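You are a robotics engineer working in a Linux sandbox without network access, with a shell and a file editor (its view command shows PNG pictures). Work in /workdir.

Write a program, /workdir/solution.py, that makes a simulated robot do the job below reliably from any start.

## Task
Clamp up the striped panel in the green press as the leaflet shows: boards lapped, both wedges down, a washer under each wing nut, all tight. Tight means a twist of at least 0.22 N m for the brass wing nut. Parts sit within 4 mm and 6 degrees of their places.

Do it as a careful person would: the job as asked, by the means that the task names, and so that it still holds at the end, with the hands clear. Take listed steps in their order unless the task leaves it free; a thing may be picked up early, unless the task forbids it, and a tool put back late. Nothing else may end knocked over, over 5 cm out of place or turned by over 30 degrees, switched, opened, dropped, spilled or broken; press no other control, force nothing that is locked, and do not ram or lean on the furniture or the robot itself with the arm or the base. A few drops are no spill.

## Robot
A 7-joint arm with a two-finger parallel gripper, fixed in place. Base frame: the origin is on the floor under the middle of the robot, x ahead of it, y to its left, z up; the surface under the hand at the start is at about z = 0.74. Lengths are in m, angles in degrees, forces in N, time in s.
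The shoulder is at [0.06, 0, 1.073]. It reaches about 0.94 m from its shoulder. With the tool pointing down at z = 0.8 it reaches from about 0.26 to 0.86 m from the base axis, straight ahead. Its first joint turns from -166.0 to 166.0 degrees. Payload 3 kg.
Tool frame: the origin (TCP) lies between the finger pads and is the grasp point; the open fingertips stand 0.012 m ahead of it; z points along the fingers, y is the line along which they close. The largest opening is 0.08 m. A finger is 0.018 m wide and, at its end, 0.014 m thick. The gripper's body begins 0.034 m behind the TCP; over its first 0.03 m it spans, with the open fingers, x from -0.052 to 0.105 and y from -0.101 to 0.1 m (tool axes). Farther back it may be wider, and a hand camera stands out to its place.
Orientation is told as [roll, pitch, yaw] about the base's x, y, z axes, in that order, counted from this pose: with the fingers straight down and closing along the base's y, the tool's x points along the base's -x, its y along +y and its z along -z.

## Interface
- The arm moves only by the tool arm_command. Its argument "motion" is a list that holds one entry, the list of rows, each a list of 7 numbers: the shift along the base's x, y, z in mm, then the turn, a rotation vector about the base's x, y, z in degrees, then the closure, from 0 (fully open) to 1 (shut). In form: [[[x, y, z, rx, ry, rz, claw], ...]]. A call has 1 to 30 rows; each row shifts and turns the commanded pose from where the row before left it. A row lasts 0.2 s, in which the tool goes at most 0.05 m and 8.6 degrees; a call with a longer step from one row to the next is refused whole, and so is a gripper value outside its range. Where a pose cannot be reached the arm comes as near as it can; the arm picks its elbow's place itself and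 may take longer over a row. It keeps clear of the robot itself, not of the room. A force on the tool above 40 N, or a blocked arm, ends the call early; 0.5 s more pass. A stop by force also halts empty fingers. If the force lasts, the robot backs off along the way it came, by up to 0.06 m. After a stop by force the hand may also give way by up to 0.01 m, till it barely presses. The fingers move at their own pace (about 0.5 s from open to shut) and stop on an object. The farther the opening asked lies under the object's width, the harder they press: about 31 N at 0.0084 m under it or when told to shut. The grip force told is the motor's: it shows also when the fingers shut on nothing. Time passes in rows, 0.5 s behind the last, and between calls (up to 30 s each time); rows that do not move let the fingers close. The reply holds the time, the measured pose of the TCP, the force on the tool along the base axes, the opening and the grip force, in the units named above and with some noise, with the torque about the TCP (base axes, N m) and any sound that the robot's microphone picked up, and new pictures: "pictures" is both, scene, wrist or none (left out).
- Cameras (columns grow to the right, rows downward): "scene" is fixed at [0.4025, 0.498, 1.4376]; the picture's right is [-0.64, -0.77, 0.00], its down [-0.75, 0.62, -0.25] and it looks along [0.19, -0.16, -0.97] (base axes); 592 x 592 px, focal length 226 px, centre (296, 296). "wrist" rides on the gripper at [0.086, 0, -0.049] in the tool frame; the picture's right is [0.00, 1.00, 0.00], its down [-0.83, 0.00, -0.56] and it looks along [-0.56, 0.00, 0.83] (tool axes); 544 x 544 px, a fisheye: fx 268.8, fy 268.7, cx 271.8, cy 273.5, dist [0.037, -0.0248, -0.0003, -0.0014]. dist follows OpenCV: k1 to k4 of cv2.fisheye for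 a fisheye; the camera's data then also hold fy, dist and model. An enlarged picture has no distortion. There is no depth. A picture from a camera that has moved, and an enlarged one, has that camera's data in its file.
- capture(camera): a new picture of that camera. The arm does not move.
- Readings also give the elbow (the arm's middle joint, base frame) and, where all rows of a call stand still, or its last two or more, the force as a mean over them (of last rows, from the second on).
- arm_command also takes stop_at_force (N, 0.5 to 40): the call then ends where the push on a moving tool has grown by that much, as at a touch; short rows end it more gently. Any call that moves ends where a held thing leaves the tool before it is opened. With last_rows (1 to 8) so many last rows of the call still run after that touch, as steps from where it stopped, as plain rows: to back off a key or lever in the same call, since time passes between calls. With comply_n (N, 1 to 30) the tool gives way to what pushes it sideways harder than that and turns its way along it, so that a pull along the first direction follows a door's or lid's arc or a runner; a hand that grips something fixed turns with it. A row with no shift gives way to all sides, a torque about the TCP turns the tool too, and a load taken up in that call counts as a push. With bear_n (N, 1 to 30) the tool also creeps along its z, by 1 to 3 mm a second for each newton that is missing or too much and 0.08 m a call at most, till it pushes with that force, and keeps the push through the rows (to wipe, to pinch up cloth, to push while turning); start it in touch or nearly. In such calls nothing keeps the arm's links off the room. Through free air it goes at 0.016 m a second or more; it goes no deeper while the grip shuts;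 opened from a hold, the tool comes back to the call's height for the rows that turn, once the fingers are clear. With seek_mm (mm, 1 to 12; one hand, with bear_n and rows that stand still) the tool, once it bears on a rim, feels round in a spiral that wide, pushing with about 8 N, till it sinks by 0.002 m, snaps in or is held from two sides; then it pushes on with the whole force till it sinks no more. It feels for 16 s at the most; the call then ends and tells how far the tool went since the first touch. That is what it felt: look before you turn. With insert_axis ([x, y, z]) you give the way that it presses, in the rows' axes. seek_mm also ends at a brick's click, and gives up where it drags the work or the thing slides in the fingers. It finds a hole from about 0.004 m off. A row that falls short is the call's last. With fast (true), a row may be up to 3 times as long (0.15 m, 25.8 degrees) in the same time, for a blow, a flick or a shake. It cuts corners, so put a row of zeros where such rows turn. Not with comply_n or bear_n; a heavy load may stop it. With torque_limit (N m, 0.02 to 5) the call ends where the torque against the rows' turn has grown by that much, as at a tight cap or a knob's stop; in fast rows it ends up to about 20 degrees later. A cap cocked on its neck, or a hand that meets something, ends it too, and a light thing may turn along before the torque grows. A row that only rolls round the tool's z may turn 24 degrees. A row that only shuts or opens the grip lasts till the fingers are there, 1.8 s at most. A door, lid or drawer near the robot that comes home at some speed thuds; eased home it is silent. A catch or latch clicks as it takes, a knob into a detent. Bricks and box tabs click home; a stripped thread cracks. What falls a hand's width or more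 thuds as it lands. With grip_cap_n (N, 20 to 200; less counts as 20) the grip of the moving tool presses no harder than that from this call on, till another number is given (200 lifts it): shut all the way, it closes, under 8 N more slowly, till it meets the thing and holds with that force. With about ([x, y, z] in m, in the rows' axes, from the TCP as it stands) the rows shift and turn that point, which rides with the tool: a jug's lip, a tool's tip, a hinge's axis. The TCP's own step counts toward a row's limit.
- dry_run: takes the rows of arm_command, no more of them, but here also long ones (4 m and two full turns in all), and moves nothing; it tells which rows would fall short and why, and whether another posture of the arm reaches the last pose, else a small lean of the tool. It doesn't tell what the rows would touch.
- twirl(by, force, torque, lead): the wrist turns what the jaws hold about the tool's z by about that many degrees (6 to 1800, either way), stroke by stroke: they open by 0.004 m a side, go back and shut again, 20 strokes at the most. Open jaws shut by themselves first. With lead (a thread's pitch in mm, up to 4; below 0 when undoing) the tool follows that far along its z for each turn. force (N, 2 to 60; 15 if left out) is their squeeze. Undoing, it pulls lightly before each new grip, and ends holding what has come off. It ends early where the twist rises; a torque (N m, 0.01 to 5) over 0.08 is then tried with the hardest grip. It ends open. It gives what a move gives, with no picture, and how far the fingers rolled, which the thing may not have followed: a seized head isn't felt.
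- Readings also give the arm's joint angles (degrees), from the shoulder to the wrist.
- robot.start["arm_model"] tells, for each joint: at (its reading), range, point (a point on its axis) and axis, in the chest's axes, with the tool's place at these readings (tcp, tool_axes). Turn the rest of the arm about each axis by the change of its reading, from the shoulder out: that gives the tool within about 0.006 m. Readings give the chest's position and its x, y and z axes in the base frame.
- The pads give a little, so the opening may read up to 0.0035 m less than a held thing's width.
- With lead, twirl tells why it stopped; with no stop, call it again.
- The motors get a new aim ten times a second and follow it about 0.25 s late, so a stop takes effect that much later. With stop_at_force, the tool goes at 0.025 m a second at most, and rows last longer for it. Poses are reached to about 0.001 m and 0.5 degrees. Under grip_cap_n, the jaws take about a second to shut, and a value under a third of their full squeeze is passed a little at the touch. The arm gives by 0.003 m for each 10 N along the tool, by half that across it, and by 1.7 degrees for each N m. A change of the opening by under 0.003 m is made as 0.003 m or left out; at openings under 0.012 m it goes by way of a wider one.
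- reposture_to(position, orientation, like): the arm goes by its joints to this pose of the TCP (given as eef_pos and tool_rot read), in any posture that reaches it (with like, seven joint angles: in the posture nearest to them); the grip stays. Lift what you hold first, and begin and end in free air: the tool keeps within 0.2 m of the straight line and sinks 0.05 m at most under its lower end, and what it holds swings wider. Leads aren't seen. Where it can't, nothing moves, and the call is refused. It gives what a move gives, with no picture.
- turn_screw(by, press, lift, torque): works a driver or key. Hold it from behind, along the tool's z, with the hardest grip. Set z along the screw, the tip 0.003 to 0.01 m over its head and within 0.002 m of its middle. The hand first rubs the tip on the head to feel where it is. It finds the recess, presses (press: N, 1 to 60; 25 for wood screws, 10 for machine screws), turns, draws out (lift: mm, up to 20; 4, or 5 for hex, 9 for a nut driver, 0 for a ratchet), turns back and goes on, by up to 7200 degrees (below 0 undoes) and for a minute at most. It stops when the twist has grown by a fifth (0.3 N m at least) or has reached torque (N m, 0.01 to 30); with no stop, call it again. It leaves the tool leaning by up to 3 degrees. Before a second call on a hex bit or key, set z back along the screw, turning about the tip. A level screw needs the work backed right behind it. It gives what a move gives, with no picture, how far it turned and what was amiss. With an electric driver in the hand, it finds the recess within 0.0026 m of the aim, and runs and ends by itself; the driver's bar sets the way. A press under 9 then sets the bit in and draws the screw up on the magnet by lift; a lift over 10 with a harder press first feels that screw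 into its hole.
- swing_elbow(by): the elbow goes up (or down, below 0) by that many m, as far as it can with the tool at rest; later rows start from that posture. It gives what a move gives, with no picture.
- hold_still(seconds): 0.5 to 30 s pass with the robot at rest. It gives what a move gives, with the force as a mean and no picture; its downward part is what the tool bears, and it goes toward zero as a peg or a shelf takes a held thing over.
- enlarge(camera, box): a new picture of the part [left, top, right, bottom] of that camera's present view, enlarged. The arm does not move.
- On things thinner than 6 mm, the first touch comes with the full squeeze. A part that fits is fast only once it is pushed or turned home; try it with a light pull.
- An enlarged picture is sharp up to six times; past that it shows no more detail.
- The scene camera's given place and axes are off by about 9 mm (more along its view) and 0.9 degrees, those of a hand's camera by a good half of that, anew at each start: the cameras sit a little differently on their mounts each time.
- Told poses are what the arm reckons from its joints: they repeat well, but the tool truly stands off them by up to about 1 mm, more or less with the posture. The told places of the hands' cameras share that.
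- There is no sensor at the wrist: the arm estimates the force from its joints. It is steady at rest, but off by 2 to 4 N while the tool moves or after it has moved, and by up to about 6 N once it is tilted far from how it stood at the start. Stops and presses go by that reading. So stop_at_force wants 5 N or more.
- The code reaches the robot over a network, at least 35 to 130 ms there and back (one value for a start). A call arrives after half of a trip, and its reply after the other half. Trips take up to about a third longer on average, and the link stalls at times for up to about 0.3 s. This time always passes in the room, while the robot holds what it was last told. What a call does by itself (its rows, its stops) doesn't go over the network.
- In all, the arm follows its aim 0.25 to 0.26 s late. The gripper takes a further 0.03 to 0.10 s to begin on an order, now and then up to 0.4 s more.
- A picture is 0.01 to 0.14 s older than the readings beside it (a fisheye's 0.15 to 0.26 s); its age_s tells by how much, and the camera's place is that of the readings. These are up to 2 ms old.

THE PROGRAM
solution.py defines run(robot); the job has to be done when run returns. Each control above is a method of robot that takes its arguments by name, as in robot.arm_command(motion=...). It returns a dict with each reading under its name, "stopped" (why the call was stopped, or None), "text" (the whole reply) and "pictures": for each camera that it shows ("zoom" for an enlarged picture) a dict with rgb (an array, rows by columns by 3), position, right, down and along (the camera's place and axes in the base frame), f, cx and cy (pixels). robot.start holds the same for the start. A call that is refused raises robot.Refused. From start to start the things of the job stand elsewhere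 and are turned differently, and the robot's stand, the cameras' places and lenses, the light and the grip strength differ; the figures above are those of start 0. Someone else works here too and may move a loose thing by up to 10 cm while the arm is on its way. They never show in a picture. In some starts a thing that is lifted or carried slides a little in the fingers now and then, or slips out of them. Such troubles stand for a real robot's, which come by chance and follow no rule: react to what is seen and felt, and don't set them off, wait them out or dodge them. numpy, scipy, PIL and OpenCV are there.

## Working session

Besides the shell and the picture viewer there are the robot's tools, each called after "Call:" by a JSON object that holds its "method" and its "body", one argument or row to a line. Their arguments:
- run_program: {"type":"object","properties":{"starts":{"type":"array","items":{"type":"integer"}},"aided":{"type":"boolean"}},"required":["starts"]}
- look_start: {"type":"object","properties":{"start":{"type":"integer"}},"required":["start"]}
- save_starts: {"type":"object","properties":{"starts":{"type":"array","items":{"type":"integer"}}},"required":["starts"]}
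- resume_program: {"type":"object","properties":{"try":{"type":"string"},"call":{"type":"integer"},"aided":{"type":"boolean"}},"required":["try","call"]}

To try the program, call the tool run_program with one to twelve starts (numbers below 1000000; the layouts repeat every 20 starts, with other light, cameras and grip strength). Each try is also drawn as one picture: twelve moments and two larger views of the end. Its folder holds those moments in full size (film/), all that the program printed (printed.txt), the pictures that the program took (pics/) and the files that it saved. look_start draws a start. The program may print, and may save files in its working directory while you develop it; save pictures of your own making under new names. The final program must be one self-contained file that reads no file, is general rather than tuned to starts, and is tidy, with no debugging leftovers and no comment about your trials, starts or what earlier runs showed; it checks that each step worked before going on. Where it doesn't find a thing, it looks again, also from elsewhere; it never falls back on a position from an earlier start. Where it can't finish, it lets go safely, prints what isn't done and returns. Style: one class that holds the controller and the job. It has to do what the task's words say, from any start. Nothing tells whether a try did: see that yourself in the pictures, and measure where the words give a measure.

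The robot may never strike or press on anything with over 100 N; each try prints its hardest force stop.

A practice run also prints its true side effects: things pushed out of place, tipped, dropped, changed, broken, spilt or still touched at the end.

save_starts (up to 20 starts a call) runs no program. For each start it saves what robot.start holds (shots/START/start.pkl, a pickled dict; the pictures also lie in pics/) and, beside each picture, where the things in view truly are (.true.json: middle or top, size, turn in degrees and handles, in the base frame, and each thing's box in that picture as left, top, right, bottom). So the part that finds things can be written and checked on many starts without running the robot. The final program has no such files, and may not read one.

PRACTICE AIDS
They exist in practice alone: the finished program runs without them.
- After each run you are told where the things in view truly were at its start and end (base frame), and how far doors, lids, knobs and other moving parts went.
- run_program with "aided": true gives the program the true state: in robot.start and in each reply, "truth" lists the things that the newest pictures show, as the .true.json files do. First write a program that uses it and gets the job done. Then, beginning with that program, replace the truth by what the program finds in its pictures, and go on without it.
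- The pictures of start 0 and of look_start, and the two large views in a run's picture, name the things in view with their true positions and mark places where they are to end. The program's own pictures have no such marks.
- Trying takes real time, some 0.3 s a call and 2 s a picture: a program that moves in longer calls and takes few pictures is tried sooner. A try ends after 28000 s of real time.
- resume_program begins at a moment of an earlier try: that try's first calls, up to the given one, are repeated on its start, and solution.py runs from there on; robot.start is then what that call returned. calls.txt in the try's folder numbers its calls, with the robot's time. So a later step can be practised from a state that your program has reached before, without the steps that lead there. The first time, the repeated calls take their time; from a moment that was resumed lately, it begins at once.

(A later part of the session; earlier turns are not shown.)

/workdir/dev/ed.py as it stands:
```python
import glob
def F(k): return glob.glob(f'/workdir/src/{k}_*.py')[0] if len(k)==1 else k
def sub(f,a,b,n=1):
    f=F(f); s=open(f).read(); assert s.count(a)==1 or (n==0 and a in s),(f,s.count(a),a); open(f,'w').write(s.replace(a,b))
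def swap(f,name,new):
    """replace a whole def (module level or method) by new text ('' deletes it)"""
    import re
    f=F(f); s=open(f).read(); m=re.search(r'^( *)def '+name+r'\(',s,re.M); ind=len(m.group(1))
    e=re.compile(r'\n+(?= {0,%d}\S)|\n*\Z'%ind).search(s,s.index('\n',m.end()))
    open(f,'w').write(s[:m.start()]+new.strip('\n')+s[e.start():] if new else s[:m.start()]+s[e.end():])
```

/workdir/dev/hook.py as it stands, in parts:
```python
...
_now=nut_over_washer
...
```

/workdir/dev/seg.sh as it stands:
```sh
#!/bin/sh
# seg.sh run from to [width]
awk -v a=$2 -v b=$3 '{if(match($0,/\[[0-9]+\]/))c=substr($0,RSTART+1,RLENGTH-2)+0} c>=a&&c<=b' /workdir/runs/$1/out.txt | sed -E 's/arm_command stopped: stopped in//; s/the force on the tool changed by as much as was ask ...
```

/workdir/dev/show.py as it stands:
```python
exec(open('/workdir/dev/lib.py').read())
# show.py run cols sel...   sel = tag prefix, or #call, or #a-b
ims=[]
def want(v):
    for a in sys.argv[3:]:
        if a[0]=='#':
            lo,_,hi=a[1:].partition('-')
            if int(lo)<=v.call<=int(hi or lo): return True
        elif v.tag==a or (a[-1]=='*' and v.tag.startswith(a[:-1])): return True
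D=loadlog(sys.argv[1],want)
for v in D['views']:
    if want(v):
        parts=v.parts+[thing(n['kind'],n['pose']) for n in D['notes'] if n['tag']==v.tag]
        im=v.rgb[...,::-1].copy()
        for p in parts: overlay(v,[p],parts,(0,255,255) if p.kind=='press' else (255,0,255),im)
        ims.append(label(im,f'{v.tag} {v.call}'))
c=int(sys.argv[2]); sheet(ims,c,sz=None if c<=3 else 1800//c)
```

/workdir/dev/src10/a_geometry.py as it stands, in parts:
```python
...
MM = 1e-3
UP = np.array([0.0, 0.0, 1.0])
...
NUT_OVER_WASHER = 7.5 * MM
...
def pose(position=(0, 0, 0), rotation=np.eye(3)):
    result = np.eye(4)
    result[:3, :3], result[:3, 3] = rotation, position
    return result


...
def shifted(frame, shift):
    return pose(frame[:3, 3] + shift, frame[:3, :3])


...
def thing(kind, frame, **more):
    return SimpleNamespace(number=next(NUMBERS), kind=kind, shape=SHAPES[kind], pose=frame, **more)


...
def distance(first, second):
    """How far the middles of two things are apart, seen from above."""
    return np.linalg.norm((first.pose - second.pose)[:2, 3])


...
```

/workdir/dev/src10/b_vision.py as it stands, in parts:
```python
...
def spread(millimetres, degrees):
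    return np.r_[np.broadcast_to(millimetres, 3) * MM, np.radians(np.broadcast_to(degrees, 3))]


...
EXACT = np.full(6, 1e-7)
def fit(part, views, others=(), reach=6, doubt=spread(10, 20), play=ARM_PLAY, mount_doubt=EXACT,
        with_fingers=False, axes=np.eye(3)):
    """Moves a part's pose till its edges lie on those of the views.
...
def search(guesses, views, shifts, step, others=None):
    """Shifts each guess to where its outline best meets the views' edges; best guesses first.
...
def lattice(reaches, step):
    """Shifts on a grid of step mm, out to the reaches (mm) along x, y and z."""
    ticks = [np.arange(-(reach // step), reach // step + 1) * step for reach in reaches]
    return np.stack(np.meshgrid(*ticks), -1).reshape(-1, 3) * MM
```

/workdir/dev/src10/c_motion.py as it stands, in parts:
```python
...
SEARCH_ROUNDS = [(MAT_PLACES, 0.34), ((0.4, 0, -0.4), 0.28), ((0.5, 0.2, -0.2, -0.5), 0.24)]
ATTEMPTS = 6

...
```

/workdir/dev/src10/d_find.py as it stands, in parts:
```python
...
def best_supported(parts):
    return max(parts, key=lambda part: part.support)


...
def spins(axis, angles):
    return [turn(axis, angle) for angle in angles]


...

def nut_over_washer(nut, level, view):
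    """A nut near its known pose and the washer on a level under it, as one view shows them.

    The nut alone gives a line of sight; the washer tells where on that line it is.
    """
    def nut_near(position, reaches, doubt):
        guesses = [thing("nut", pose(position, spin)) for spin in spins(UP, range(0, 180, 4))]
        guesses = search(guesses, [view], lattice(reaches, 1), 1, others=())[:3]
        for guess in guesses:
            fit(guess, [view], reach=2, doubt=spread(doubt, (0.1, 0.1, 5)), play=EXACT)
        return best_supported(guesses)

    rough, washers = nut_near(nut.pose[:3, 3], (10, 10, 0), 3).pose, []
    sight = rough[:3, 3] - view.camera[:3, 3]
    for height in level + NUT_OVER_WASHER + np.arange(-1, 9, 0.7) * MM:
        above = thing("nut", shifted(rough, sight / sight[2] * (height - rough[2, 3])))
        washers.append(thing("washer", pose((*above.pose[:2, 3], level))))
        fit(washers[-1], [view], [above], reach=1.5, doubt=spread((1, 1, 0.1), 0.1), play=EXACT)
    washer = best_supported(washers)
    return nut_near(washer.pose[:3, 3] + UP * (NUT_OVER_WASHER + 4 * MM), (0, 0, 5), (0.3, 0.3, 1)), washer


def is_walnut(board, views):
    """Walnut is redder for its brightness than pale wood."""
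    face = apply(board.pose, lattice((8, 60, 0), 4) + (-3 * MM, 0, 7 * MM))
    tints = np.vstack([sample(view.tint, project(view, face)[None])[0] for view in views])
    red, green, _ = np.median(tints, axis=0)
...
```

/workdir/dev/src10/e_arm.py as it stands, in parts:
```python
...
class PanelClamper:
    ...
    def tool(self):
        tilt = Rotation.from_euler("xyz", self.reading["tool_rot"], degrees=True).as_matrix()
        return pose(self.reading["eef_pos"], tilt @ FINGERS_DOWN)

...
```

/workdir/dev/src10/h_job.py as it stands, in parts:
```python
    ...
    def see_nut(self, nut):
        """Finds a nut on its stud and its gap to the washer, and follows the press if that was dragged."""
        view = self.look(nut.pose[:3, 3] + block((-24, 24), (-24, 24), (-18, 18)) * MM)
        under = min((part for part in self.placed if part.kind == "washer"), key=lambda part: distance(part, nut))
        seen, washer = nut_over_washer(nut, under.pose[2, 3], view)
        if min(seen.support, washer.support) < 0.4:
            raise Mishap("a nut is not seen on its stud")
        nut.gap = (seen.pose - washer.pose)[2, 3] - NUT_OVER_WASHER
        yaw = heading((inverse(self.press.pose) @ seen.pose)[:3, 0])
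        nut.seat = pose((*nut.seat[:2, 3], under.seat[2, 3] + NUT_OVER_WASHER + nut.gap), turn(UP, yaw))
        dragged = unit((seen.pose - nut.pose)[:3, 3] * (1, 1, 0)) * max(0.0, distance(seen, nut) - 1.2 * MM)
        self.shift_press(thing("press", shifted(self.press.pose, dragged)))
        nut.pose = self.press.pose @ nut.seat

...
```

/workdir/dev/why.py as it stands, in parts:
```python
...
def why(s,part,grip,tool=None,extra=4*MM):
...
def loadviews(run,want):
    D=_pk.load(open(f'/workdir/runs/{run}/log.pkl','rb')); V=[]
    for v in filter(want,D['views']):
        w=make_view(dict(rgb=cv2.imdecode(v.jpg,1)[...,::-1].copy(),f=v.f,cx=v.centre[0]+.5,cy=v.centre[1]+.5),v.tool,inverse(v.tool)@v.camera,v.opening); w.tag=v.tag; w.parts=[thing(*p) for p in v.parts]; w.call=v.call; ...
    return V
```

```bash
cd /workdir && cat dev/off.py; cat > dev/nuts.py <<'E'
import sys; A=sys.argv[1:]; sys.argv=sys.argv[:1]
exec(open('/workdir/dev/why.py').read())
import re
def cases(run,calls=None):
    L={}
    for l in open(f'/workdir/runs/{run}/out.txt'):
        m=re.match(r'\s*\[(\d+)\] nut gap (\S+) yaw off (\S+) sup (\S+) (\S+) off \[\s*(\S+)\s+(\S+)\s*\]',l)
        if m: L[int(m[1])]=list(map(float,m.groups()[1:]))
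    for v in loadviews(run,lambda v:v.call in L and (calls is None or v.call in calls) and len(v.parts)>=2):
        a,w=v.parts[-2:]; d=L[v.call]
        nut=thing('nut',shifted(a.pose,np.r_[-v.tool[:2,:2]@d[4:6]*MM,0])); yield v,nut,w.pose[2,3],d
E
cat > /tmp/t.py <<'E'
exec(open('/workdir/dev/nuts.py').read())
for run,calls in (('039_start139',(1300,1284)),('039_start137',(997,))):
  for view,nut,level,d in cases(run,calls):
    print(view.call,d)
    def nut_near(position, reaches, doubt):
        guesses = [thing("nut", pose(position, spin)) for spin in spins(UP, range(0, 180, 4))]
        guesses = search(guesses, [view], lattice(reaches, 1), 1, others=())[:3]
        for guess in guesses:
            fit(guess, [view], reach=2, doubt=spread(doubt, (0.1, 0.1, 5)), play=EXACT)
        return best_supported(guesses)
    r = nut_near(nut.pose[:3, 3], (10, 10, 0), 3); rough=r.pose; print('rough',r.support,(rough[2,3]-level-NUT_OVER_WASHER)*1e3)
    sight = rough[:3, 3] - view.camera[:3, 3]
    for h in np.arange(-1, 9, 0.7):
        height=level + NUT_OVER_WASHER +h*MM
        above = thing("nut", shifted(rough, sight / sight[2] * (height - rough[2, 3])))
        w=thing("washer", pose((*above.pose[:2, 3], level)))
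        fit(w, [view], [above], reach=1.5, doubt=spread((1, 1, 0.1), 0.1), play=EXACT)
        fit(above,[view],reach=1.5,doubt=spread((1,1,.1),(.1,.1,3)),play=EXACT)
        print('  %.1f'%h,'w %.2f n %.2f'%(w.support,above.support),'w-n %.1f'%(distance(w,above)*1e3),'n-exp %.1f'%(distance(above,nut)*1e3))
E
python3 /tmp/t.py; python3 dev/show.py 039_start137 3 '#990-1010'; sh dev/seg.sh 039_start137 975 1020 180
```

```text
# offline: exec this, then s=offline(run,call)
import glob,sys,time
exec(compile(''.join(open(f).read() for f in sorted(glob.glob('/workdir/src/[a-y]_*.py')))+open('/workdir/dev/hook.py').read(),'all','exec'))
def offline(run,call): return restore(SimpleNamespace(start={}),run,call)
1284 [-0.58, -0.0, 0.77, 0.8, 1.17, -0.43]
rough 0.7713898695228855 -0.7620225208111939
  -1.0 w 0.81 n 0.75 w-n 0.9 n-exp 0.7
  -0.3 w 0.81 n 0.76 w-n 0.7 n-exp 1.4
  0.4 w 0.81 n 0.70 w-n 1.1 n-exp 2.1
  1.1 w 0.81 n 0.65 w-n 1.9 n-exp 2.9
  1.8 w 0.39 n 0.62 w-n 0.9 n-exp 3.6
  2.5 w 0.39 n 0.56 w-n 0.6 n-exp 4.3
  3.2 w 0.39 n 0.47 w-n 0.8 n-exp 4.6
  3.9 w 0.39 n 0.45 w-n 1.1 n-exp 5.1
  4.6 w 0.16 n 0.39 w-n 0.3 n-exp 5.8
  5.3 w 0.14 n 0.35 w-n 0.5 n-exp 6.5
  6.0 w 0.11 n 0.37 w-n 0.4 n-exp 7.2
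  6.7 w 0.09 n 0.36 w-n 0.2 n-exp 7.8
  7.4 w 0.08 n 0.35 w-n 0.2 n-exp 8.5
  8.1 w 0.10 n 0.36 w-n 0.6 n-exp 10.0
  8.8 w 0.09 n 0.36 w-n 0.8 n-exp 10.6
1300 [2.29, -0.0, 0.43, 0.38, 2.81, -0.28]
rough 0.734790177590422 -0.39851109293236736
  -1.0 w 0.33 n 0.70 w-n 0.4 n-exp 0.7
  -0.3 w 0.35 n 0.71 w-n 0.3 n-exp 0.1
  0.4 w 0.34 n 0.70 w-n 0.7 n-exp 0.6
  1.1 w 0.29 n 0.63 w-n 0.7 n-exp 1.3
  1.8 w 0.30 n 0.54 w-n 0.6 n-exp 1.9
  2.5 w 0.38 n 0.45 w-n 0.6 n-exp 2.5
  3.2 w 0.36 n 0.43 w-n 0.5 n-exp 3.1
  3.9 w 0.34 n 0.36 w-n 0.7 n-exp 3.7
  4.6 w 0.34 n 0.34 w-n 1.2 n-exp 4.4
  5.3 w 0.20 n 0.29 w-n 0.6 n-exp 4.8
  6.0 w 0.18 n 0.28 w-n 0.6 n-exp 5.6
  6.7 w 0.12 n 0.31 w-n 0.7 n-exp 5.7
  7.4 w 0.15 n 0.24 w-n 0.8 n-exp 6.9
  8.1 w 0.15 n 0.25 w-n 0.2 n-exp 7.7
  8.8 w 0.11 n 0.23 w-n 0.7 n-exp 8.7
997 [-0.82, 12.0, 0.29, 0.83, 1.64, -1.05]
rough 0.6459250628069332 -2.4461850477578913
  -1.0 w 0.77 n 0.53 w-n 1.2 n-exp 1.3
  -0.3 w 0.79 n 0.47 w-n 1.2 n-exp 2.0
  0.4 w 0.80 n 0.44 w-n 1.8 n-exp 3.0
  1.1 w 0.17 n 0.35 w-n 1.5 n-exp 4.2
  1.8 w 0.27 n 0.33 w-n 0.9 n-exp 5.1
  2.5 w 0.26 n 0.32 w-n 0.1 n-exp 6.1
  3.2 w 0.25 n 0.31 w-n 1.4 n-exp 7.5
  3.9 w 0.23 n 0.32 w-n 2.0 n-exp 8.2
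  4.6 w 0.08 n 0.29 w-n 1.1 n-exp 9.1
  5.3 w 0.09 n 0.28 w-n 1.3 n-exp 9.9
  6.0 w 0.06 n 0.27 w-n 1.2 n-exp 10.7
  6.7 w 0.04 n 0.25 w-n 0.1 n-exp 11.5
  7.4 w 0.09 n 0.27 w-n 1.5 n-exp 12.1
  8.1 w 0.09 n 0.25 w-n 0.8 n-exp 12.9
  8.8 w 0.09 n 0.25 w-n 0.5 n-exp 13.8
 [976] nut gap 0.22 yaw off 1 sup 0.67 0.83 off [1. -0.38] tool off [0.8 -0.48]
 [984] stroke 120 False limit 0.5 Tz open 0.17
 [985] nut gap -0.47 yaw off -0 sup 0.61 0.78 off [-0.1 -0.72] tool off [0.54 -0.5 ]
 [990] stroke 179 False limit 0.5 Tz open 0.13
 [991] nut gap -1.12 yaw off 1 sup 0.66 0.80 off [-0.6 -1.01] tool off [-0.88 -0.78]
 [995] row 15: the torque grew by the amount asked; the commanded [0.3681, -0.3254, 0.8244] [-0.1, 2.4, 0.3] [-0.14, 0.08, 0.14] 0.0177
 [996] stroke 84 True limit 0.5 Tz open 0.12
 [997] nut gap -0.82 yaw off 12 sup 0.29 0.83 off [1.64 -1.05] tool off [-0.13 -0.34]
A try with the nut failed: a nut is not seen on its stud.
 press moved [0.68 -0.4 ] sup 0.70
 press moved [-0.66 -0.21] sup 0.53
 [1009] nut gap -0.90 yaw off 11 sup 0.61 0.85 off [0.8 -0.79] tool off [-0.03 -0.7 ]
 [1016] row 3: the torque grew by the amount asked; the commanded p [0.3676, -0.3247, 0.8255] [1.6, 3.0, 1.1] [-0.26, -0.04, 0.15] 0.0177
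 [1017] stroke 14 True limit 0.5 Tz open 0.13
 [1018] nut gap -0.95 yaw off 10 sup 0.48 0.81 off [1.85 -0.37] tool off [-0.11 -0.13]
== call 1018 t=1489 cpu=90 real=4815 nut
 press moved [-1.28 0.39] sup 0.59
```

View /tmp/a.png

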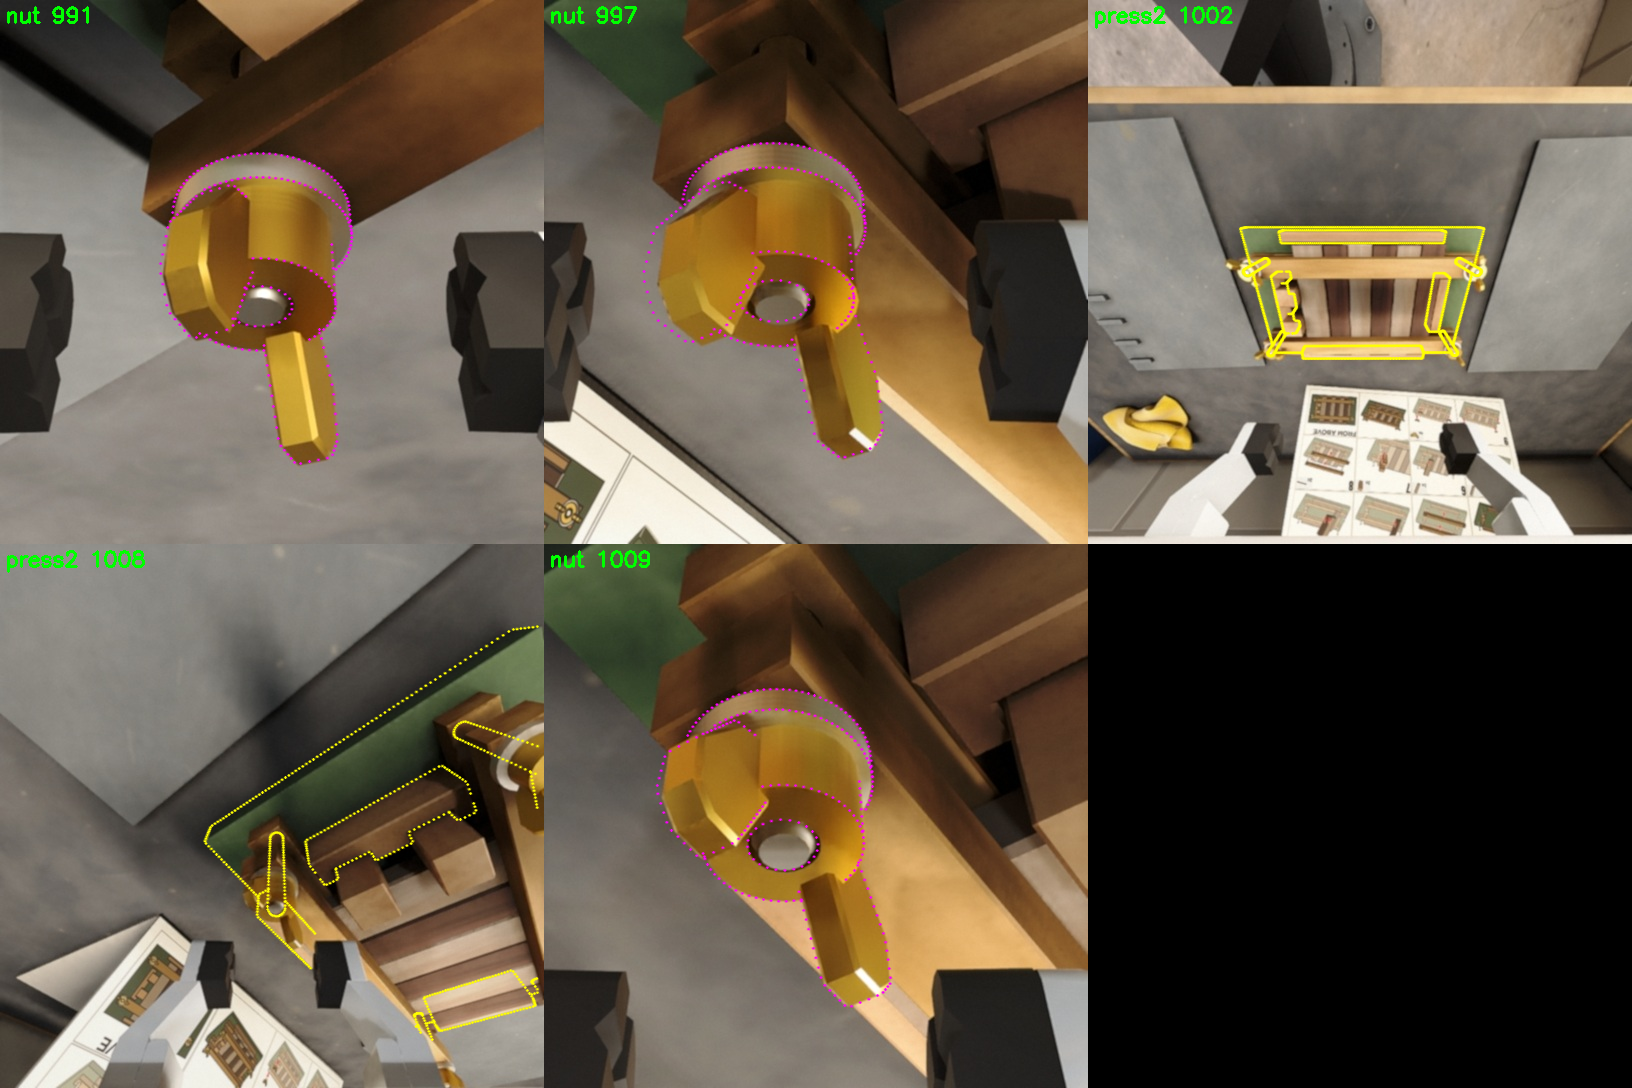

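```bash
cd /workdir && cat > /tmp/e.py <<'E'
exec(open('/workdir/dev/ed.py').read())
swap('d','nut_over_washer','''
def nut_over_washer(nut, level, view):
    """A nut near its known pose and the washer on a level under it, as one view shows them.

    The nut gives a line of sight; its size and the washer tell where on that line it is.
    """
    def nut_near(position, reaches, doubt):
        guesses = [thing("nut", pose(position, spin)) for spin in spins(UP, range(0, 180, 4))]
        guesses = search(guesses, [view], lattice(reaches, 1), 1, others=())[:3]
        for guess in guesses:
            fit(guess, [view], reach=2, doubt=spread(doubt, (0.1, 0.1, 5)), play=EXACT)
        return best_supported(guesses)

    rough, pairs = nut_near(nut.pose[:3, 3], (10, 10, 0), 3), []
    sight = rough.pose[:3, 3] - view.camera[:3, 3]
    for height in level + NUT_OVER_WASHER + np.arange(-1, 9, 0.7) * MM:
        above = thing("nut", shifted(rough.pose, sight / sight[2] * (height - rough.pose[2, 3])))
        washer = thing("washer", pose((*above.pose[:2, 3], level)))
        for part, others in ((washer, [above]), (above, [])):
            fit(part, [view], others, reach=1.5, doubt=spread((1, 1, 0.1), 0.1), play=EXACT)
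        pairs.append((above, washer))
    _, washer = max(pairs, key=lambda pair: pair[0].support + pair[1].support)
    seen = nut_near(washer.pose[:3, 3] + UP * (NUT_OVER_WASHER + 4 * MM), (0, 0, 5), (0.3, 0.3, 1))
    seen.support = max(seen.support, rough.support)
    return seen, washer
''')
E
python3 /tmp/e.py; cat > /tmp/t.py <<'E'
exec(open('/workdir/dev/nuts.py').read())
from multiprocessing import Pool
import os
def one(run):
    R=[]
    for v,nut,level,d in cases(run):
        a,w=_now(nut,level,v); R.append((run,v.call,d[0],((a.pose-w.pose)[2,3]-NUT_OVER_WASHER)*1e3,d[2],a.support,d[3],w.support))
    return R
runs=[os.path.basename(r) for r in sorted(glob.glob('/workdir/runs/03[79]_start*')) if os.path.exists(r+'/log.pkl')]
with Pool(2) as p: R=sum(p.map(one,runs),[])
_pk.dump(R,open('/tmp/nuts.pkl','wb')); print(len(R))
X=np.array([r[2:] for r in R]); print(np.percentile(X,[0,.5,2,10,50],axis=0))
for r in R:
    if abs(r[2]-r[3])>.3 or r[5]<.5 or r[7]<.42: print(r[0],r[1],np.array(r[2:]))
E
nproc; time python3 /tmp/t.py
```

```text
2
761
[[-1.44 -1.42  0.29  0.56  0.36  0.35]
 [-1.33 -1.33  0.4   0.59  0.37  0.38]
 [-1.17 -1.21  0.48  0.61  0.66  0.63]
 [-0.84 -0.84  0.58  0.66  0.73  0.69]
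 [ 0.01 -0.02  0.71  0.74  0.82  0.78]]
037_start106 1134 [ 0.43 -0.01  0.65  0.65  0.88  0.84]
037_start117 675 [6.61 6.21 0.53 0.7  0.72 0.7 ]
037_start117 708 [2.87 2.56 0.52 0.71 0.76 0.73]
039_start121 1104 [-0.66 -1.05  0.71  0.77  0.92  0.93]
039_start122 1083 [-0.71 -1.16  0.49  0.59  0.75  0.71]
039_start127 846 [6.14 6.49 0.62 0.76 0.75 0.72]
039_start129 1067 [-0.44 -0.86  0.76  0.77  0.87  0.89]
039_start131 1057 [-0.5  -0.97  0.69  0.67  0.84  0.86]
039_start137 1102 [-0.54 -0.19  0.47  0.63  0.83  0.78]
039_start139 1214 [-0.33 -0.64  0.72  0.74  0.92  0.91]
039_start139 1300 [ 2.29 -0.54  0.43  0.73  0.38  0.35]
039_start139 1310 [ 2.34 -0.42  0.4   0.74  0.37  0.39]
039_start139 1320 [ 2.57 -0.4   0.4   0.75  0.36  0.38]
039_start139 1330 [ 2.63 -0.55  0.4   0.74  0.36  0.41]
039_start139 1340 [-0.51 -0.33  0.71  0.72  0.36  0.36]
039_start139 1350 [ 2.16 -0.77  0.4   0.76  0.37  0.37]
real	3m17.310s
user	6m10.029s
sys	0m5.148s
```

```bash
cd /workdir && cat > /tmp/e.py <<'E'
exec(open('/workdir/dev/ed.py').read())
sub('h','if min(seen.support, washer.support) < 0.4:','if seen.support < 0.4 or washer.support < 0.2:')
sub('c','ATTEMPTS = 6','ATTEMPTS = 10')
E
python3 /tmp/e.py; grep -n "A try" runs/039_start139/out.txt | head; sh dev/seg.sh 039_start139 960 1110 170 | grep -v "press moved" | head -70
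```

```text
252:A try with the nut failed: the arm was stopped on its way: stopped in row 9: the held thing left the tool; the commanded pose is now the measured one.
258:A try with the nut failed: the arm was stopped on its way: stopped in row 3: the held thing left the tool; the commanded pose is now the measured one.
266:A try with the nut failed: the arm was stopped on its way: stopped in row 6: the held thing left the tool; the commanded pose is now the measured one.
277:A try with the nut failed: the arm was stopped on its way: stopped in row 4: the held thing left the tool; the commanded pose is now the measured one.
347:A try with the nut failed: a nut is not seen on its stud.
351:A try with the nut failed: a nut is not seen on its stud.
355:A try with the nut failed: a nut is not seen on its stud.
359:A try with the nut failed: a nut is not seen on its stud.
363:A try with the nut failed: a nut is not seen on its stud.
367:A try with the nut failed: a nut is not seen on its stud.
[981] nut25 nut [263.34 104.26 -0.45] [123.9 -0.1 179.8] sup 0.69 
 plan nut [263.34 104.26 -0.45] [123.9 -0.1 179.8] none
 plan nut [263.34 104.26 -0.45] [123.9 -0.1 179.8] grip [-0. 7.55 5.1 ] [-0. 57. -90.] slack 5.0 drop 0.0 risk 0.4 cost 58.0 to [304.16 58.71 -0.83] [123.9 -0.1 178.8]
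 [984] again [-0.4 -0.36 0.09] rot 0.3 sup 0.77
 [989] row 6: the held thing left the tool; the commanded pose is [0.5381, -0.1072, 0.8645] [0.8, 1.1, 3.2] [-0.03, 0.01, 0.01] 0.0
 [989] extra: {'heard': 'thud'}
A try with the nut failed: the arm was stopped on its way: stopped in row 6: the held thing left the tool; the commanded pose is now the measured one.
[1012] nut26 nut [266.01 74.26 -2.87] [-89.8 -20.1 166.6] sup 0.67 
 plan nut [266.01 74.26 -2.87] [-89.8 -20.1 166.6] none
 plan nut [266.01 74.26 -2.87] [-89.8 -20.1 166.6] grip [2.73 -7.49 7.1 ] [180. -65. 110.] slack 5.0 drop 5.5 risk 1.6 cost 16.0 to [274.74 74.35 -4.78] [-9.4 -3.4 69.1]
 [1015] again [0.02 -0.18 0.03] rot 0.2 sup 0.71
 [1023] in hand [0.43 -0.12 0.18] [-0.03 -0.11 -0.06] sup [0.87 0.87 0.87 0.87 0.86 0.87] open 37.7 
[1032] nut27 nut [279.2 74.03 -5.99] [0.1 0.3 70.4] sup 0.70 
 plan nut [279.2 74.03 -5.99] [0.1 0.3 70.4] grip [0. 0. 10.5] [180. 0. 157.5] slack 5.0 drop 0.0 risk 0.0 cost 0.0 to [-132. -56. 63.1] [0. 0. -75.]
 [1035] again [0.06 0.03 0.03] rot 0.2 sup 0.79
 [1040] row 4: the held thing left the tool; the commanded pose is [0.5231, -0.1033, 0.8648] [-2.1, 0.5, 1.2] [0.13, -0.28, 0.1] 0.0
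A try with the nut failed: the arm was stopped on its way: stopped in row 4: the held thing left the tool; the commanded pose is now the measured one.
[1065] nut28 nut [264.07 98.76 -0.49] [-123.8 0.4 14.9] sup 0.69 
 plan nut [264.07 98.76 -0.49] [-123.8 0.4 14.9] none
 plan nut [264.07 98.76 -0.49] [-123.8 0.4 14.9] grip [-0. -7.55 5.1 ] [0. 57. 90.] slack 5.0 drop 0.5 risk 0.6 cost 58.3 to [304.12 58.87 -0.78] [-123.8 0.4 -1.1]
 [1068] again [-0.24 -0.1 -0.03] rot 0.3 sup 0.77
 [1076] in hand [0.1 -0.01 -0.57] [-0.05 -0.27 0.04] sup [0.86 0.86 0.85 0.83 0.73 0.86] open 39.1 
[1085] nut29 nut [303.37 58.99 -0.58] [124. -0.2 178.6] sup 0.71 
 plan nut [303.37 58.99 -0.58] [124. -0.2 178.6] none
 plan nut [303.37 58.99 -0.58] [124. -0.2 178.6] grip [-0. 10.05 6. ] [180. 78. 90.] slack 5.0 drop 0.0 risk 3.3 cost 25.3 to [289.71 89.16 -1.5 ] [40. -0. -1.1]
 [1088] again [0.04 -0.05 0.09] rot 0.2 sup 0.70
 [1097] in hand [-0.16 -0.02 0.1 ] [0.17 -0.55 -0.26] sup [0.76 0.78 0.78 0.77 0.77 0.78] open 38.9 
[1107] nut30 nut [289.43 99.66 -5.78] [0.4 -0.1 4.9] sup 0.73 
 plan nut [289.43 99.66 -5.78] [0.4 -0.1 4.9] grip [0. 0. 10.5] [180. 0. 157.5] slack 5.0 drop 0.0 risk 0.0 cost 0.0 to [-132. -56. 63.1] [0. 0. -75.]
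 [1110] again [-0.04 0.09 -0.14] rot 0.3 sup 0.82
```

```bash
cd /workdir && grep -c "" runs/039_start130/out.txt; sh dev/seg.sh 039_start130 590 760 190 | grep -v "press moved" | head -60; cat runs/03[79]_*/out.txt | grep "A try" | sed 's/A try with the//' | sort | uniq -c | sort -rn
```

```text
280
 [596] in hand [-0.63 -0.02 -0.15] [0.14 0.21 0. ] sup [0.77 0.78 0.25 0.26 0.78 0.78] open 22.6 
 [604] insert [132.14 55.4 61.52] [179.7 -0.1 -90. ] [0. -0.9 0.8] Tz -0.06 open 22.6
 [607] placed washer [132.1 55.21 48.38] [0. 0. 90.] sup 0.77 
== call 607 t=894 cpu=68 real=2050 washer
 plan washer [430.54 -5.35 -2.08] [-0. 0.2 44.9] grip [0. 0. 10.8] [180. 0. 180.] slack 5.0 drop 1.0 risk 1.2 cost 1.4 to [132. -56. 48.4] [0. 0. 90.]
 plan washer [416.44 112.26 -2.18] [-0. 0.3 42.1] grip [0. 0. 10.8] [180. 0. 165.] slack 5.0 drop 1.0 risk 1.2 cost 1.4 to [132. -56. 48.4] [0. 0. 105.]
 plan washer [394.18 36.5 -10.19] [0. 0.3 43.3] none
 [610] again [0.56 -0.16 -0.08] rot 0.1 sup 0.74
 [615] row 11: the held thing left the tool; the commanded pose is [0.4609, 0.2786, 0.8669] [0.8, -1.3, -0.3] [0.07, -0.04, -0.1] 0.0
 [615] extra: {'heard': 'thud'}
A try with the washer failed: the arm was stopped on its way: stopped in row 11: the held thing left the tool; the commanded pose is now the measured one.
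[638] washer30 washer [234.47 5.65 -10.2 ] [-0.1 0.4 43.5] sup 0.88 
 plan washer [430.81 -5.19 -2.08] [-0. 0.2 44.9] grip [0. 0. 10.8] [180. 0. 180.] slack 5.0 drop 1.0 risk 1.2 cost 1.4 to [132. -56. 48.4] [0. 0. 90.]
 plan washer [394.45 36.65 -10.19] [0. 0.3 43.3] none
 plan washer [234.47 5.65 -10.2 ] [-0.1 0.4 43.5] none
 [641] again [0.11 -0.13 0.03] rot 0.1 sup 0.75
 [652] in hand [-0.66 -0.05 0.25] [0.04 -0.71 0. ] sup [0.74 0.74 0.74 0.73 0.74 0.73] open 22.4 
 [660] insert [131.3 -56.19 59.82] [179.9 -1. -90.1] [0. -0.6 1.8] Tz -0.21 open 22.4
 [663] placed washer [131.48 -56.73 48.44] [-0. -0. 90.] sup 0.79 
== call 663 t=975 cpu=74 real=2201 washer
 plan washer [394.26 36.01 -10.19] [0. 0.3 43.3] none
 plan washer [234.27 5.09 -10.2 ] [-0.1 0.4 43.5] none
 plan washer [234.27 5.09 -10.2 ] [-0.1 0.4 43.5] none
 plan washer [394.26 36.01 -10.19] [0. 0.3 43.3] none
 push washer [394.26 36.01 -10.19] [0. 0.3 43.3] none
 push washer [234.27 5.09 -10.2 ] [-0.1 0.4 43.5] none
A try with the washer failed: there is no way to take the washer.
[688] washer31 washer [394.42 36.3 -10.17] [0. 0.2 43.5] sup 0.90 
 plan washer [234.53 5.55 -10.2 ] [-0.1 0.4 43.5] none
 plan washer [394.42 36.3 -10.17] [0. 0.2 43.5] none
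 plan washer [394.42 36.3 -10.17] [0. 0.2 43.5] none
 plan washer [234.53 5.55 -10.2 ] [-0.1 0.4 43.5] none
 push washer [234.53 5.55 -10.2 ] [-0.1 0.4 43.5] none
 push washer [394.42 36.3 -10.17] [0. 0.2 43.5] none
A try with the washer failed: there is no way to take the washer.
[715] washer32 washer [234.23 5.51 -10.27] [-0.1 0.3 42.2] sup 0.88 
 plan washer [394.25 36.26 -10.17] [0. 0.2 43.5] none
 plan washer [234.23 5.51 -10.27] [-0.1 0.3 42.2] none
 plan washer [234.23 5.51 -10.27] [-0.1 0.3 42.2] none
 plan washer [394.25 36.26 -10.17] [0. 0.2 43.5] none
 push washer [394.25 36.26 -10.17] [0. 0.2 43.5] none
 push washer [234.23 5.51 -10.27] [-0.1 0.3 42.2] none
A try with the washer failed: there is no way to take the washer.
[738] washer33 washer [394.41 36.78 -10.14] [-0. 0.3 43. ] sup 0.90 
 plan washer [234.3 5.67 -10.27] [-0.1 0.3 42.2] none
 plan washer [394.41 36.78 -10.14] [-0. 0.3 43. ] none
 plan washer [394.41 36.78 -10.14] [-0. 0.3 43. ] none
 plan washer [234.3 5.67 -10.27] [-0.1 0.3 42.2] none
 push washer [234.3 5.67 -10.27] [-0.1 0.3 42.2] none
 push washer [394.41 36.78 -10.14] [-0. 0.3 43. ] none
A try with the washer failed: there is no way to take the washer.
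      7  nut failed: the nut is no longer where it was.
      7  nut failed: a nut is not seen on its stud.
      6  wedge failed: there is no way to take the wedge.
      6  washer failed: there is no way to take the washer.
      6  lapped board failed: the lapped board is no longer where it was.
      5  washer failed: the washer is no longer where it was.
      3  caul failed: the caul is no longer where it was.
      1  wedge failed: the wedge is no longer where it was.
      1  washer failed: the fingers did not get round the washer.
      1  washer failed: the arm was stopped on its way: stopped in row 7: the held thing left the tool; the commanded pose is now the measured one.
      1  washer failed: the arm was stopped on its way: stopped in row 11: the held thing left the tool; the commanded pose is now the measured one.
      1  nut failed: there is no way to take the nut.
      1  nut failed: the arm was stopped on its way: stopped in row 9: the held thing left the tool; the commanded pose is now the measured one.
      1  nut failed: the arm was stopped on its way: stopped in row 6: the held thing left the tool; the commanded pose is now the measured one.
      1  nut failed: the arm was stopped on its way: stopped in row 4: the held thing left the tool; the commanded pose is now the measured one.
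      1  nut failed: the arm was stopped on its way: stopped in row 3: the held thing left the tool; the commanded pose is now the measured one.
      1  last board failed: the last board is no longer where it was.
      1  lapped board failed: the lapped board does not sit in its place.
      1  first board failed: the first board is no longer where it was.
```

```bash
cd /workdir && grep -H "held thing left the tool; the commanded pose is \[" runs/*/out.txt | sed 's/the held thing left the tool; the commanded pose is//; s/runs.//; s/.out.txt//' | cut -c1-110; echo; grep -H "SLID" runs/03[4-9]*/out.txt | sed 's/runs.//; s/.out.txt//; s/sup.*open//' | tr -s ' ' | cut -c1-120; sed -n 243,260p runs/039_start139/out.txt | tr -s ' ' | cut -c1-170
```

```text
030_start42:   [817] arm_command stopped: stopped in row 11:  [0.4739, 0.0957, 1.0063] [-1.6, -0.9, 1.4] [0.11
030_start46:   [863] arm_command stopped: stopped in row 19:  [0.4124, -0.0444, 0.8702] [0.2, 1.9, -1.8] [-0.1
030_start46:   [979] arm_command stopped: stopped in row 14:  [0.4723, -0.1876, 0.8666] [0.8, 1.3, -0.6] [-0.1
030_start58:   [960] arm_command stopped: stopped in row 27:  [0.293, 0.5521, 0.8775] [0.2, 0.1, 1.5] [0.04, 0
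032_start21:   [179] arm_command stopped: stopped in row 23:  [0.3706, 0.4705, 0.8103] [-0.4, 0.2, -0.2] [0.13
034_start73:   [478] arm_command stopped: stopped in row 11:  [0.3766, 0.3935, 0.8363] [0.7, 0.5, 0.8] [0.0, 0
039_start130:   [615] arm_command stopped: stopped in row 11:  [0.4609, 0.2786, 0.8669] [0.8, -1.3, -0.3] [0.0

034_start68: [178] in hand [-0.12 -0.22 2.16] [-0.03 0.98 0.1 ] 21.4 SLID
034_start68: [221] in hand [-0.23 -0.08 -0.5 ] [ 0.01 -0.04 -0.29] 21.4 SLID
034_start70: [265] in hand [-0.42 -0.08 0.19] [-0. 0.1 0.1] 28.9 SLID
034_start70: [328] in hand [-0.78 -0.13 -0.6 ] [-0.03 0.09 0.09] 28.9 SLID
034_start73: [269] in hand [-1.69 0.03 2.84] [-0.02 3.38 -0.02] 28.6 SLID
034_start73: [294] in hand [-0.78 0.17 2.13] [-0.1 4.39 0.04] 28.6 SLID
036_start96: [223] in hand [ 0.04 -0.03 1.43] [-0.13 -0.29 -0.22] 28.6 SLID
037_start103: [314] in hand [1.75 0.06 1.63] [-0.1 -0.08 0.06] 28.7 SLID
037_start103: [339] in hand [-0.51 0.01 0.96] [0.01 0.47 0.02] 28.7 SLID
037_start103: [460] in hand [-0.14 -0.07 0.7 ] [-0.05 -0. -0. ] 21.3 SLID
037_start103: [487] in hand [-0.51 -0.11 1.49] [ 0.07 0.38 -0.16] 21.3 SLID
037_start104: [540] in hand [-0.37 -0.11 0.08] [-0.04 0.67 -0.11] 28.8 SLID
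037_start104: [681] in hand [-0.29 -0.19 0.1 ] [-0.03 0.07 0.11] 21.6 SLID
037_start104: [697] in hand [ 0.5 0.27 -1.12] [-0.04 -0.98 0.18] 21.6 SLID
037_start105: [375] in hand [-0. -0.01 0.5 ] [-0.01 0.26 0.19] 28.6 SLID
037_start105: [582] in hand [-0.3 0.06 0.5 ] [-0.01 -2.49 0.02] 21.8 SLID
037_start105: [632] in hand [-0.14 0.04 -0.8 ] [-0.01 0.12 0.32] 21.3 SLID
037_start105: [648] in hand [ 0.19 -0.02 -0.85] [-0.06 -2.4 0.18] 21.3 SLID
037_start106: [1041] in hand [-0.26 -0.06 -0.41] [0.04 0.82 0.03] 17.1 SLID
037_start108: [460] in hand [-0.45 -0.17 1.04] [-0.03 0.19 0. ] 21.5 SLID
037_start112: [165] in hand [-0.22 -0.11 2.21] [-0.03 0.69 0.15] 21.3 SLID
037_start112: [308] in hand [0.33 0.22 0.93] [-0.12 0.12 0.35] 34.7 SLID
037_start112: [359] in hand [ 0.46 -0.15 0.33] [0.05 0.08 0.11] 28.7 SLID
037_start112: [469] in hand [-0.98 -0.01 1.52] [ 0.01 0.21 -0.34] 24.4 SLID
037_start112: [529] in hand [-0.09 -0.08 1.27] [-0.03 0.54 0.23] 21.3 SLID
037_start112: [968] in hand [-1.21 -0.07 1.47] [ 0.14 -0.21 -0.1 ] 38.8 SLID
037_start114: [216] in hand [-0.1 -0. 0.61] [ 0.02 -5.08 -0.03] 21.3 SLID
037_start114: [356] in hand [-0.57 -0.03 -0.49] [0. 0.13 0.03] 28.7 SLID
037_start115: [189] in hand [ 0.03 -0.03 1.35] [-0. 0.28 0.41] 21.6 SLID
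037_start115: [503] in hand [-0.52 -0.06 0.59] [0. 0.35 0.17] 21.6 SLID
037_start115: [1144] in hand [ 0.39 -0.06 0.01] [0.03 0.72 0.03] 17.2 SLID
037_start116: [232] in hand [-0.52 -0.06 0.54] [-0.12 0.44 -0.22] 28.6 SLID
037_start116: [282] in hand [-0.88 -0.18 1.2 ] [-0.08 0.06 -0.14] 28.6 SLID
037_start116: [308] in hand [-0.13 0.07 0.44] [-0.16 0.36 0.37] 35.1 SLID
037_start116: [332] in hand [-0.14 -0.12 0.56] [-0.03 0.89 -0.2 ] 28.6 SLID
037_start116: [487] in hand [-1.17 0.19 1.96] [-0.19 1.92 0.22] 25.2 SLID
037_start116: [558] in hand [-0.52 -0.16 1.38] [ 0. 0.66 -0.31] 21.2 SLID
037_start116: [580] in hand [ 3.59 -0.11 -0.96] [-0.02 0.16 0.04] 21.2 SLID
037_start117: [196] in hand [-0.33 -0. 0.5 ] [-0.01 2.5 0.05] 21.6 SLID
037_start117: [248] in hand [-0.19 -0.07 0.02] [-0.01 0.37 0.04] 28.8 SLID
037_start117: [291] in hand [-0.96 0.29 1.21] [-0.01 0.09 -0.08] 34.8 SLID
037_start117: [537] in hand [-0.54 0.06 1.05] [0.04 0.25 0.31] 21.6 SLID
037_start119: [363] in hand [ 0.18 -0.01 0.72] [-0.43 0.01 -0.08] 25.2 SLID
039_start120: [493] in hand [ 0.01 -0.15 1.97] [-0.02 -1.92 -0.07] 21.1 SLID
039_start121: [542] in hand [ 0.24 0.01 -0.18] [-0. 0.64 0.09] 21.5 SLID
039_start122: [203] in hand [ 0.05 0.09 -0.04] [ 0.01 -0.53 -0.11] 21.5 SLID
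039_start122: [225] in hand [-0.6 -0.04 -0.61] [-0.05 0.86 -0.27] 34.7 SLID
039_start122: [508] in hand [-0.74 -0.09 -0.37] [ 0.05 3.14 -0.17] 21.5 SLID
039_start122: [524] in hand [-1.84 0.08 -0.49] [-0.02 8.97 0.09] 21.5 SLID
039_start127: [270] in hand [ 0.34 -0.03 0.54] [0.01 0.09 0.06] 28.6 SLID
039_start127: [322] in hand [-0.28 -0.04 0.33] [ 0.05 -0.03 0.07] 28.6 SLID
039_start127: [481] in hand [-0.18 0.01 0.49] [-0.01 0.08 0.17] 21.3 SLID
039_start127: [506] in hand [-0.24 -0.08 0.16] [-0.08 0.53 -0.04] 21.8 SLID
039_start127: [541] in hand [1.02 0.06 1.13] [-0.01 -3.28 0.29] 21.3 SLID
039_start130: [232] in hand [-1.02 -0.03 0.03] [-0.04 4.43 -0.11] 28.6 SLID
039_start130: [263] in hand [-0.85 -0.08 -0.32] [-0.04 0.57 0.17] 28.7 SLID
039_start130: [472] in hand [-0.34 -0.13 1.25] [-0.05 0.51 0.18] 21.4 SLID
039_start131: [298] in hand [-2.85 0.48 0.59] [-0.03 2.46 -0.2 ] 34.9 SLID
039_start131: [432] in hand [-2.75 0.21 1.68] [ 0.05 2.28 -0. ] 25.2 SLID
039_start131: [468] in hand [-0.25 -0. 0.78] [-0.06 0.24 0.17] 21.5 SLID
039_start133: [163] in hand [ 0.59 -0.02 0.72] [ 0.03 -1.03 -0.3 ] 21.5 SLID
039_start133: [216] in hand [ 0.61 -0.06 0.47] [ 0.01 -0.78 0.01] 21.2 SLID
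039_start133: [291] in hand [-0.64 -0.1 0.71] [-0.05 0.32 0.29] 28.7 SLID
039_start133: [341] in hand [-0.15 -0.05 0.19] [-0.09 -0.09 -0.05] 28.7 SLID
039_start133: [396] in hand [-0.69 -0. 1.06] [-0.02 1.46 0. ] 25.2 SLID
039_start133: [445] in hand [-2.5 -0.78 4.67] [-0.01 -2.23 0.22] 24.9 SLID
039_start133: [498] in hand [ 0.12 -0.17 1.18] [-0.03 0.5 -0.04] 21.2 SLID
039_start133: [881] in hand [-1.55 0.07 1.47] [ 0.04 0.51 -0.02] 38.9 SLID
039_start136: [171] in hand [-0.34 0.04 0.29] [ 0. -0.52 0.02] 21.5 SLID
039_start136: [523] in hand [-0.95 -0.1 1.1 ] [-0.01 0.31 0.13] 21.5 SLID
039_start136: [545] in hand [-0.04 -0.03 0.33] [-0. 0.59 0.06] 21.5 SLID
039_start136: [829] in hand [ 1.51 -0.1 -0.18] [-0.07 0.73 0.4 ] 18.1 SLID
039_start137: [266] in hand [ 0.52 -0.12 0.42] [-0.04 -0.02 0.17] 28.8 SLID
039_start137: [288] in hand [1.03 0.23 1.46] [ 0.03 0.14 -0.15] 34.7 SLID
039_start138: [160] in hand [0.14 0.06 0.44] [-0.02 -0.75 0.18] 21.5 SLID
039_start138: [419] in hand [-0.27 -0.03 1.49] [-0.04 -0.28 0.03] 21.5 SLID
039_start138: [468] in hand [0.37 0. 0.94] [-0.01 0.18 0.01] 21.5 SLID
039_start139: [232] in hand [ 0.34 -0.03 1.81] [-0.06 1.9 0.08] 28.7 SLID
039_start139: [420] in hand [-0.17 0.04 1.1 ] [ 0.21 -0.27 0.18] 21.2 SLID
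039_start139: [496] in hand [ 0.15 -0.09 2.36] [-0.03 0.75 0.14] 21.5 SLID
039_start139: [518] in hand [ 5.08 -0.16 -0.88] [ 0.01 -1.07 -0.04] 21.5 SLID
039_start139: [543] in hand [-0.04 -0.01 0.43] [-0.02 -0.44 0.21] 21.5 SLID
 plan nut [459.07 43.24 -13.2 ] [ 0.3 0.1 -94.7] grip [ 0. 0. 16.] [180. 0. -90.] slack 5.0 drop 0.0 risk 0.0 cost 2.7 to [304.93 86.94 -6.35] [-0. -0. -1.5] cpu 1.0
 [900] again [ 0.18 0.07 -0.41] rot 0.3 sup 0.85
 [908] in hand [ 0.86 -0.04 -0.32] [ 0.13 1.15 -0.06] sup [0.66 0.67 0.67 0.67 0.67 0.67] open 39.1 
 [909] arm_command stopped: stopped in row 11: the force on the tool changed by as much as was ask [0.5408, -0.1285, 0.7698] [-1.1, -1.1, 4.5] [0.27, -0.35, -0.02] 0.0391
[917] nut23 nut [305.99 86.99 -5.94] [ 0.3 0.1 -1.2] sup 0.74 cpu 0.8 
 plan nut [305.99 86.99 -5.94] [ 0.3 0.1 -1.2] grip [ 0. 0. 10.5] [180. 0. 157.5] slack 5.0 drop 0.0 risk 0.0 cost 0.0 to [-132. -56. 63.1] [ 0. 0. -75.] cpu 0.1
 [920] again [ 0.04 0.02 -0.11] rot 0.3 sup 0.82
 [925] arm_command stopped: stopped in row 9: the held thing left the tool; the commanded pose is [0.5175, -0.0779, 0.8662] [-0.7, -1.7, 1.1] [0.41, -0.43, -0.09] 0.0
 [925] extra: {'heard': 'thud'}
A try with the nut failed: the arm was stopped on its way: stopped in row 9: the held thing left the tool; the commanded pose is now the measured one.
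 press moved [-0.85 -0.16] sup 0.82
[950] nut24 nut [270.63 76.92 -5.94] [ -0.2 -0. -158. ] sup 0.76 cpu 0.8 
 plan nut [270.63 76.92 -5.94] [ -0.2 -0. -158. ] grip [ 0. 0. 10.5] [180. 0. 157.5] slack 5.0 drop 0.0 risk 0.0 cost 0.0 to [-132. -56. 63.1] [ 0. 0. -75.] cpu 0.1
 [953] again [-0.02 -0.39 -0.08] rot 0.3 sup 0.80
 [958] arm_command stopped: stopped in row 3: the held thing left the tool; the commanded pose is [0.5244, -0.0951, 0.8574] [0.3, -1.8, -0.3] [0.33, -0.04, 0.0] 0.0
A try with the nut failed: the arm was stopped on its way: stopped in row 3: the held thing left the tool; the commanded pose is now the measured one.
 press moved [0.33 0.06] sup 0.79
[981] nut25 nut [263.34 104.26 -0.45] [123.9 -0.1 179.8] sup 0.69 cpu 2.7 
```

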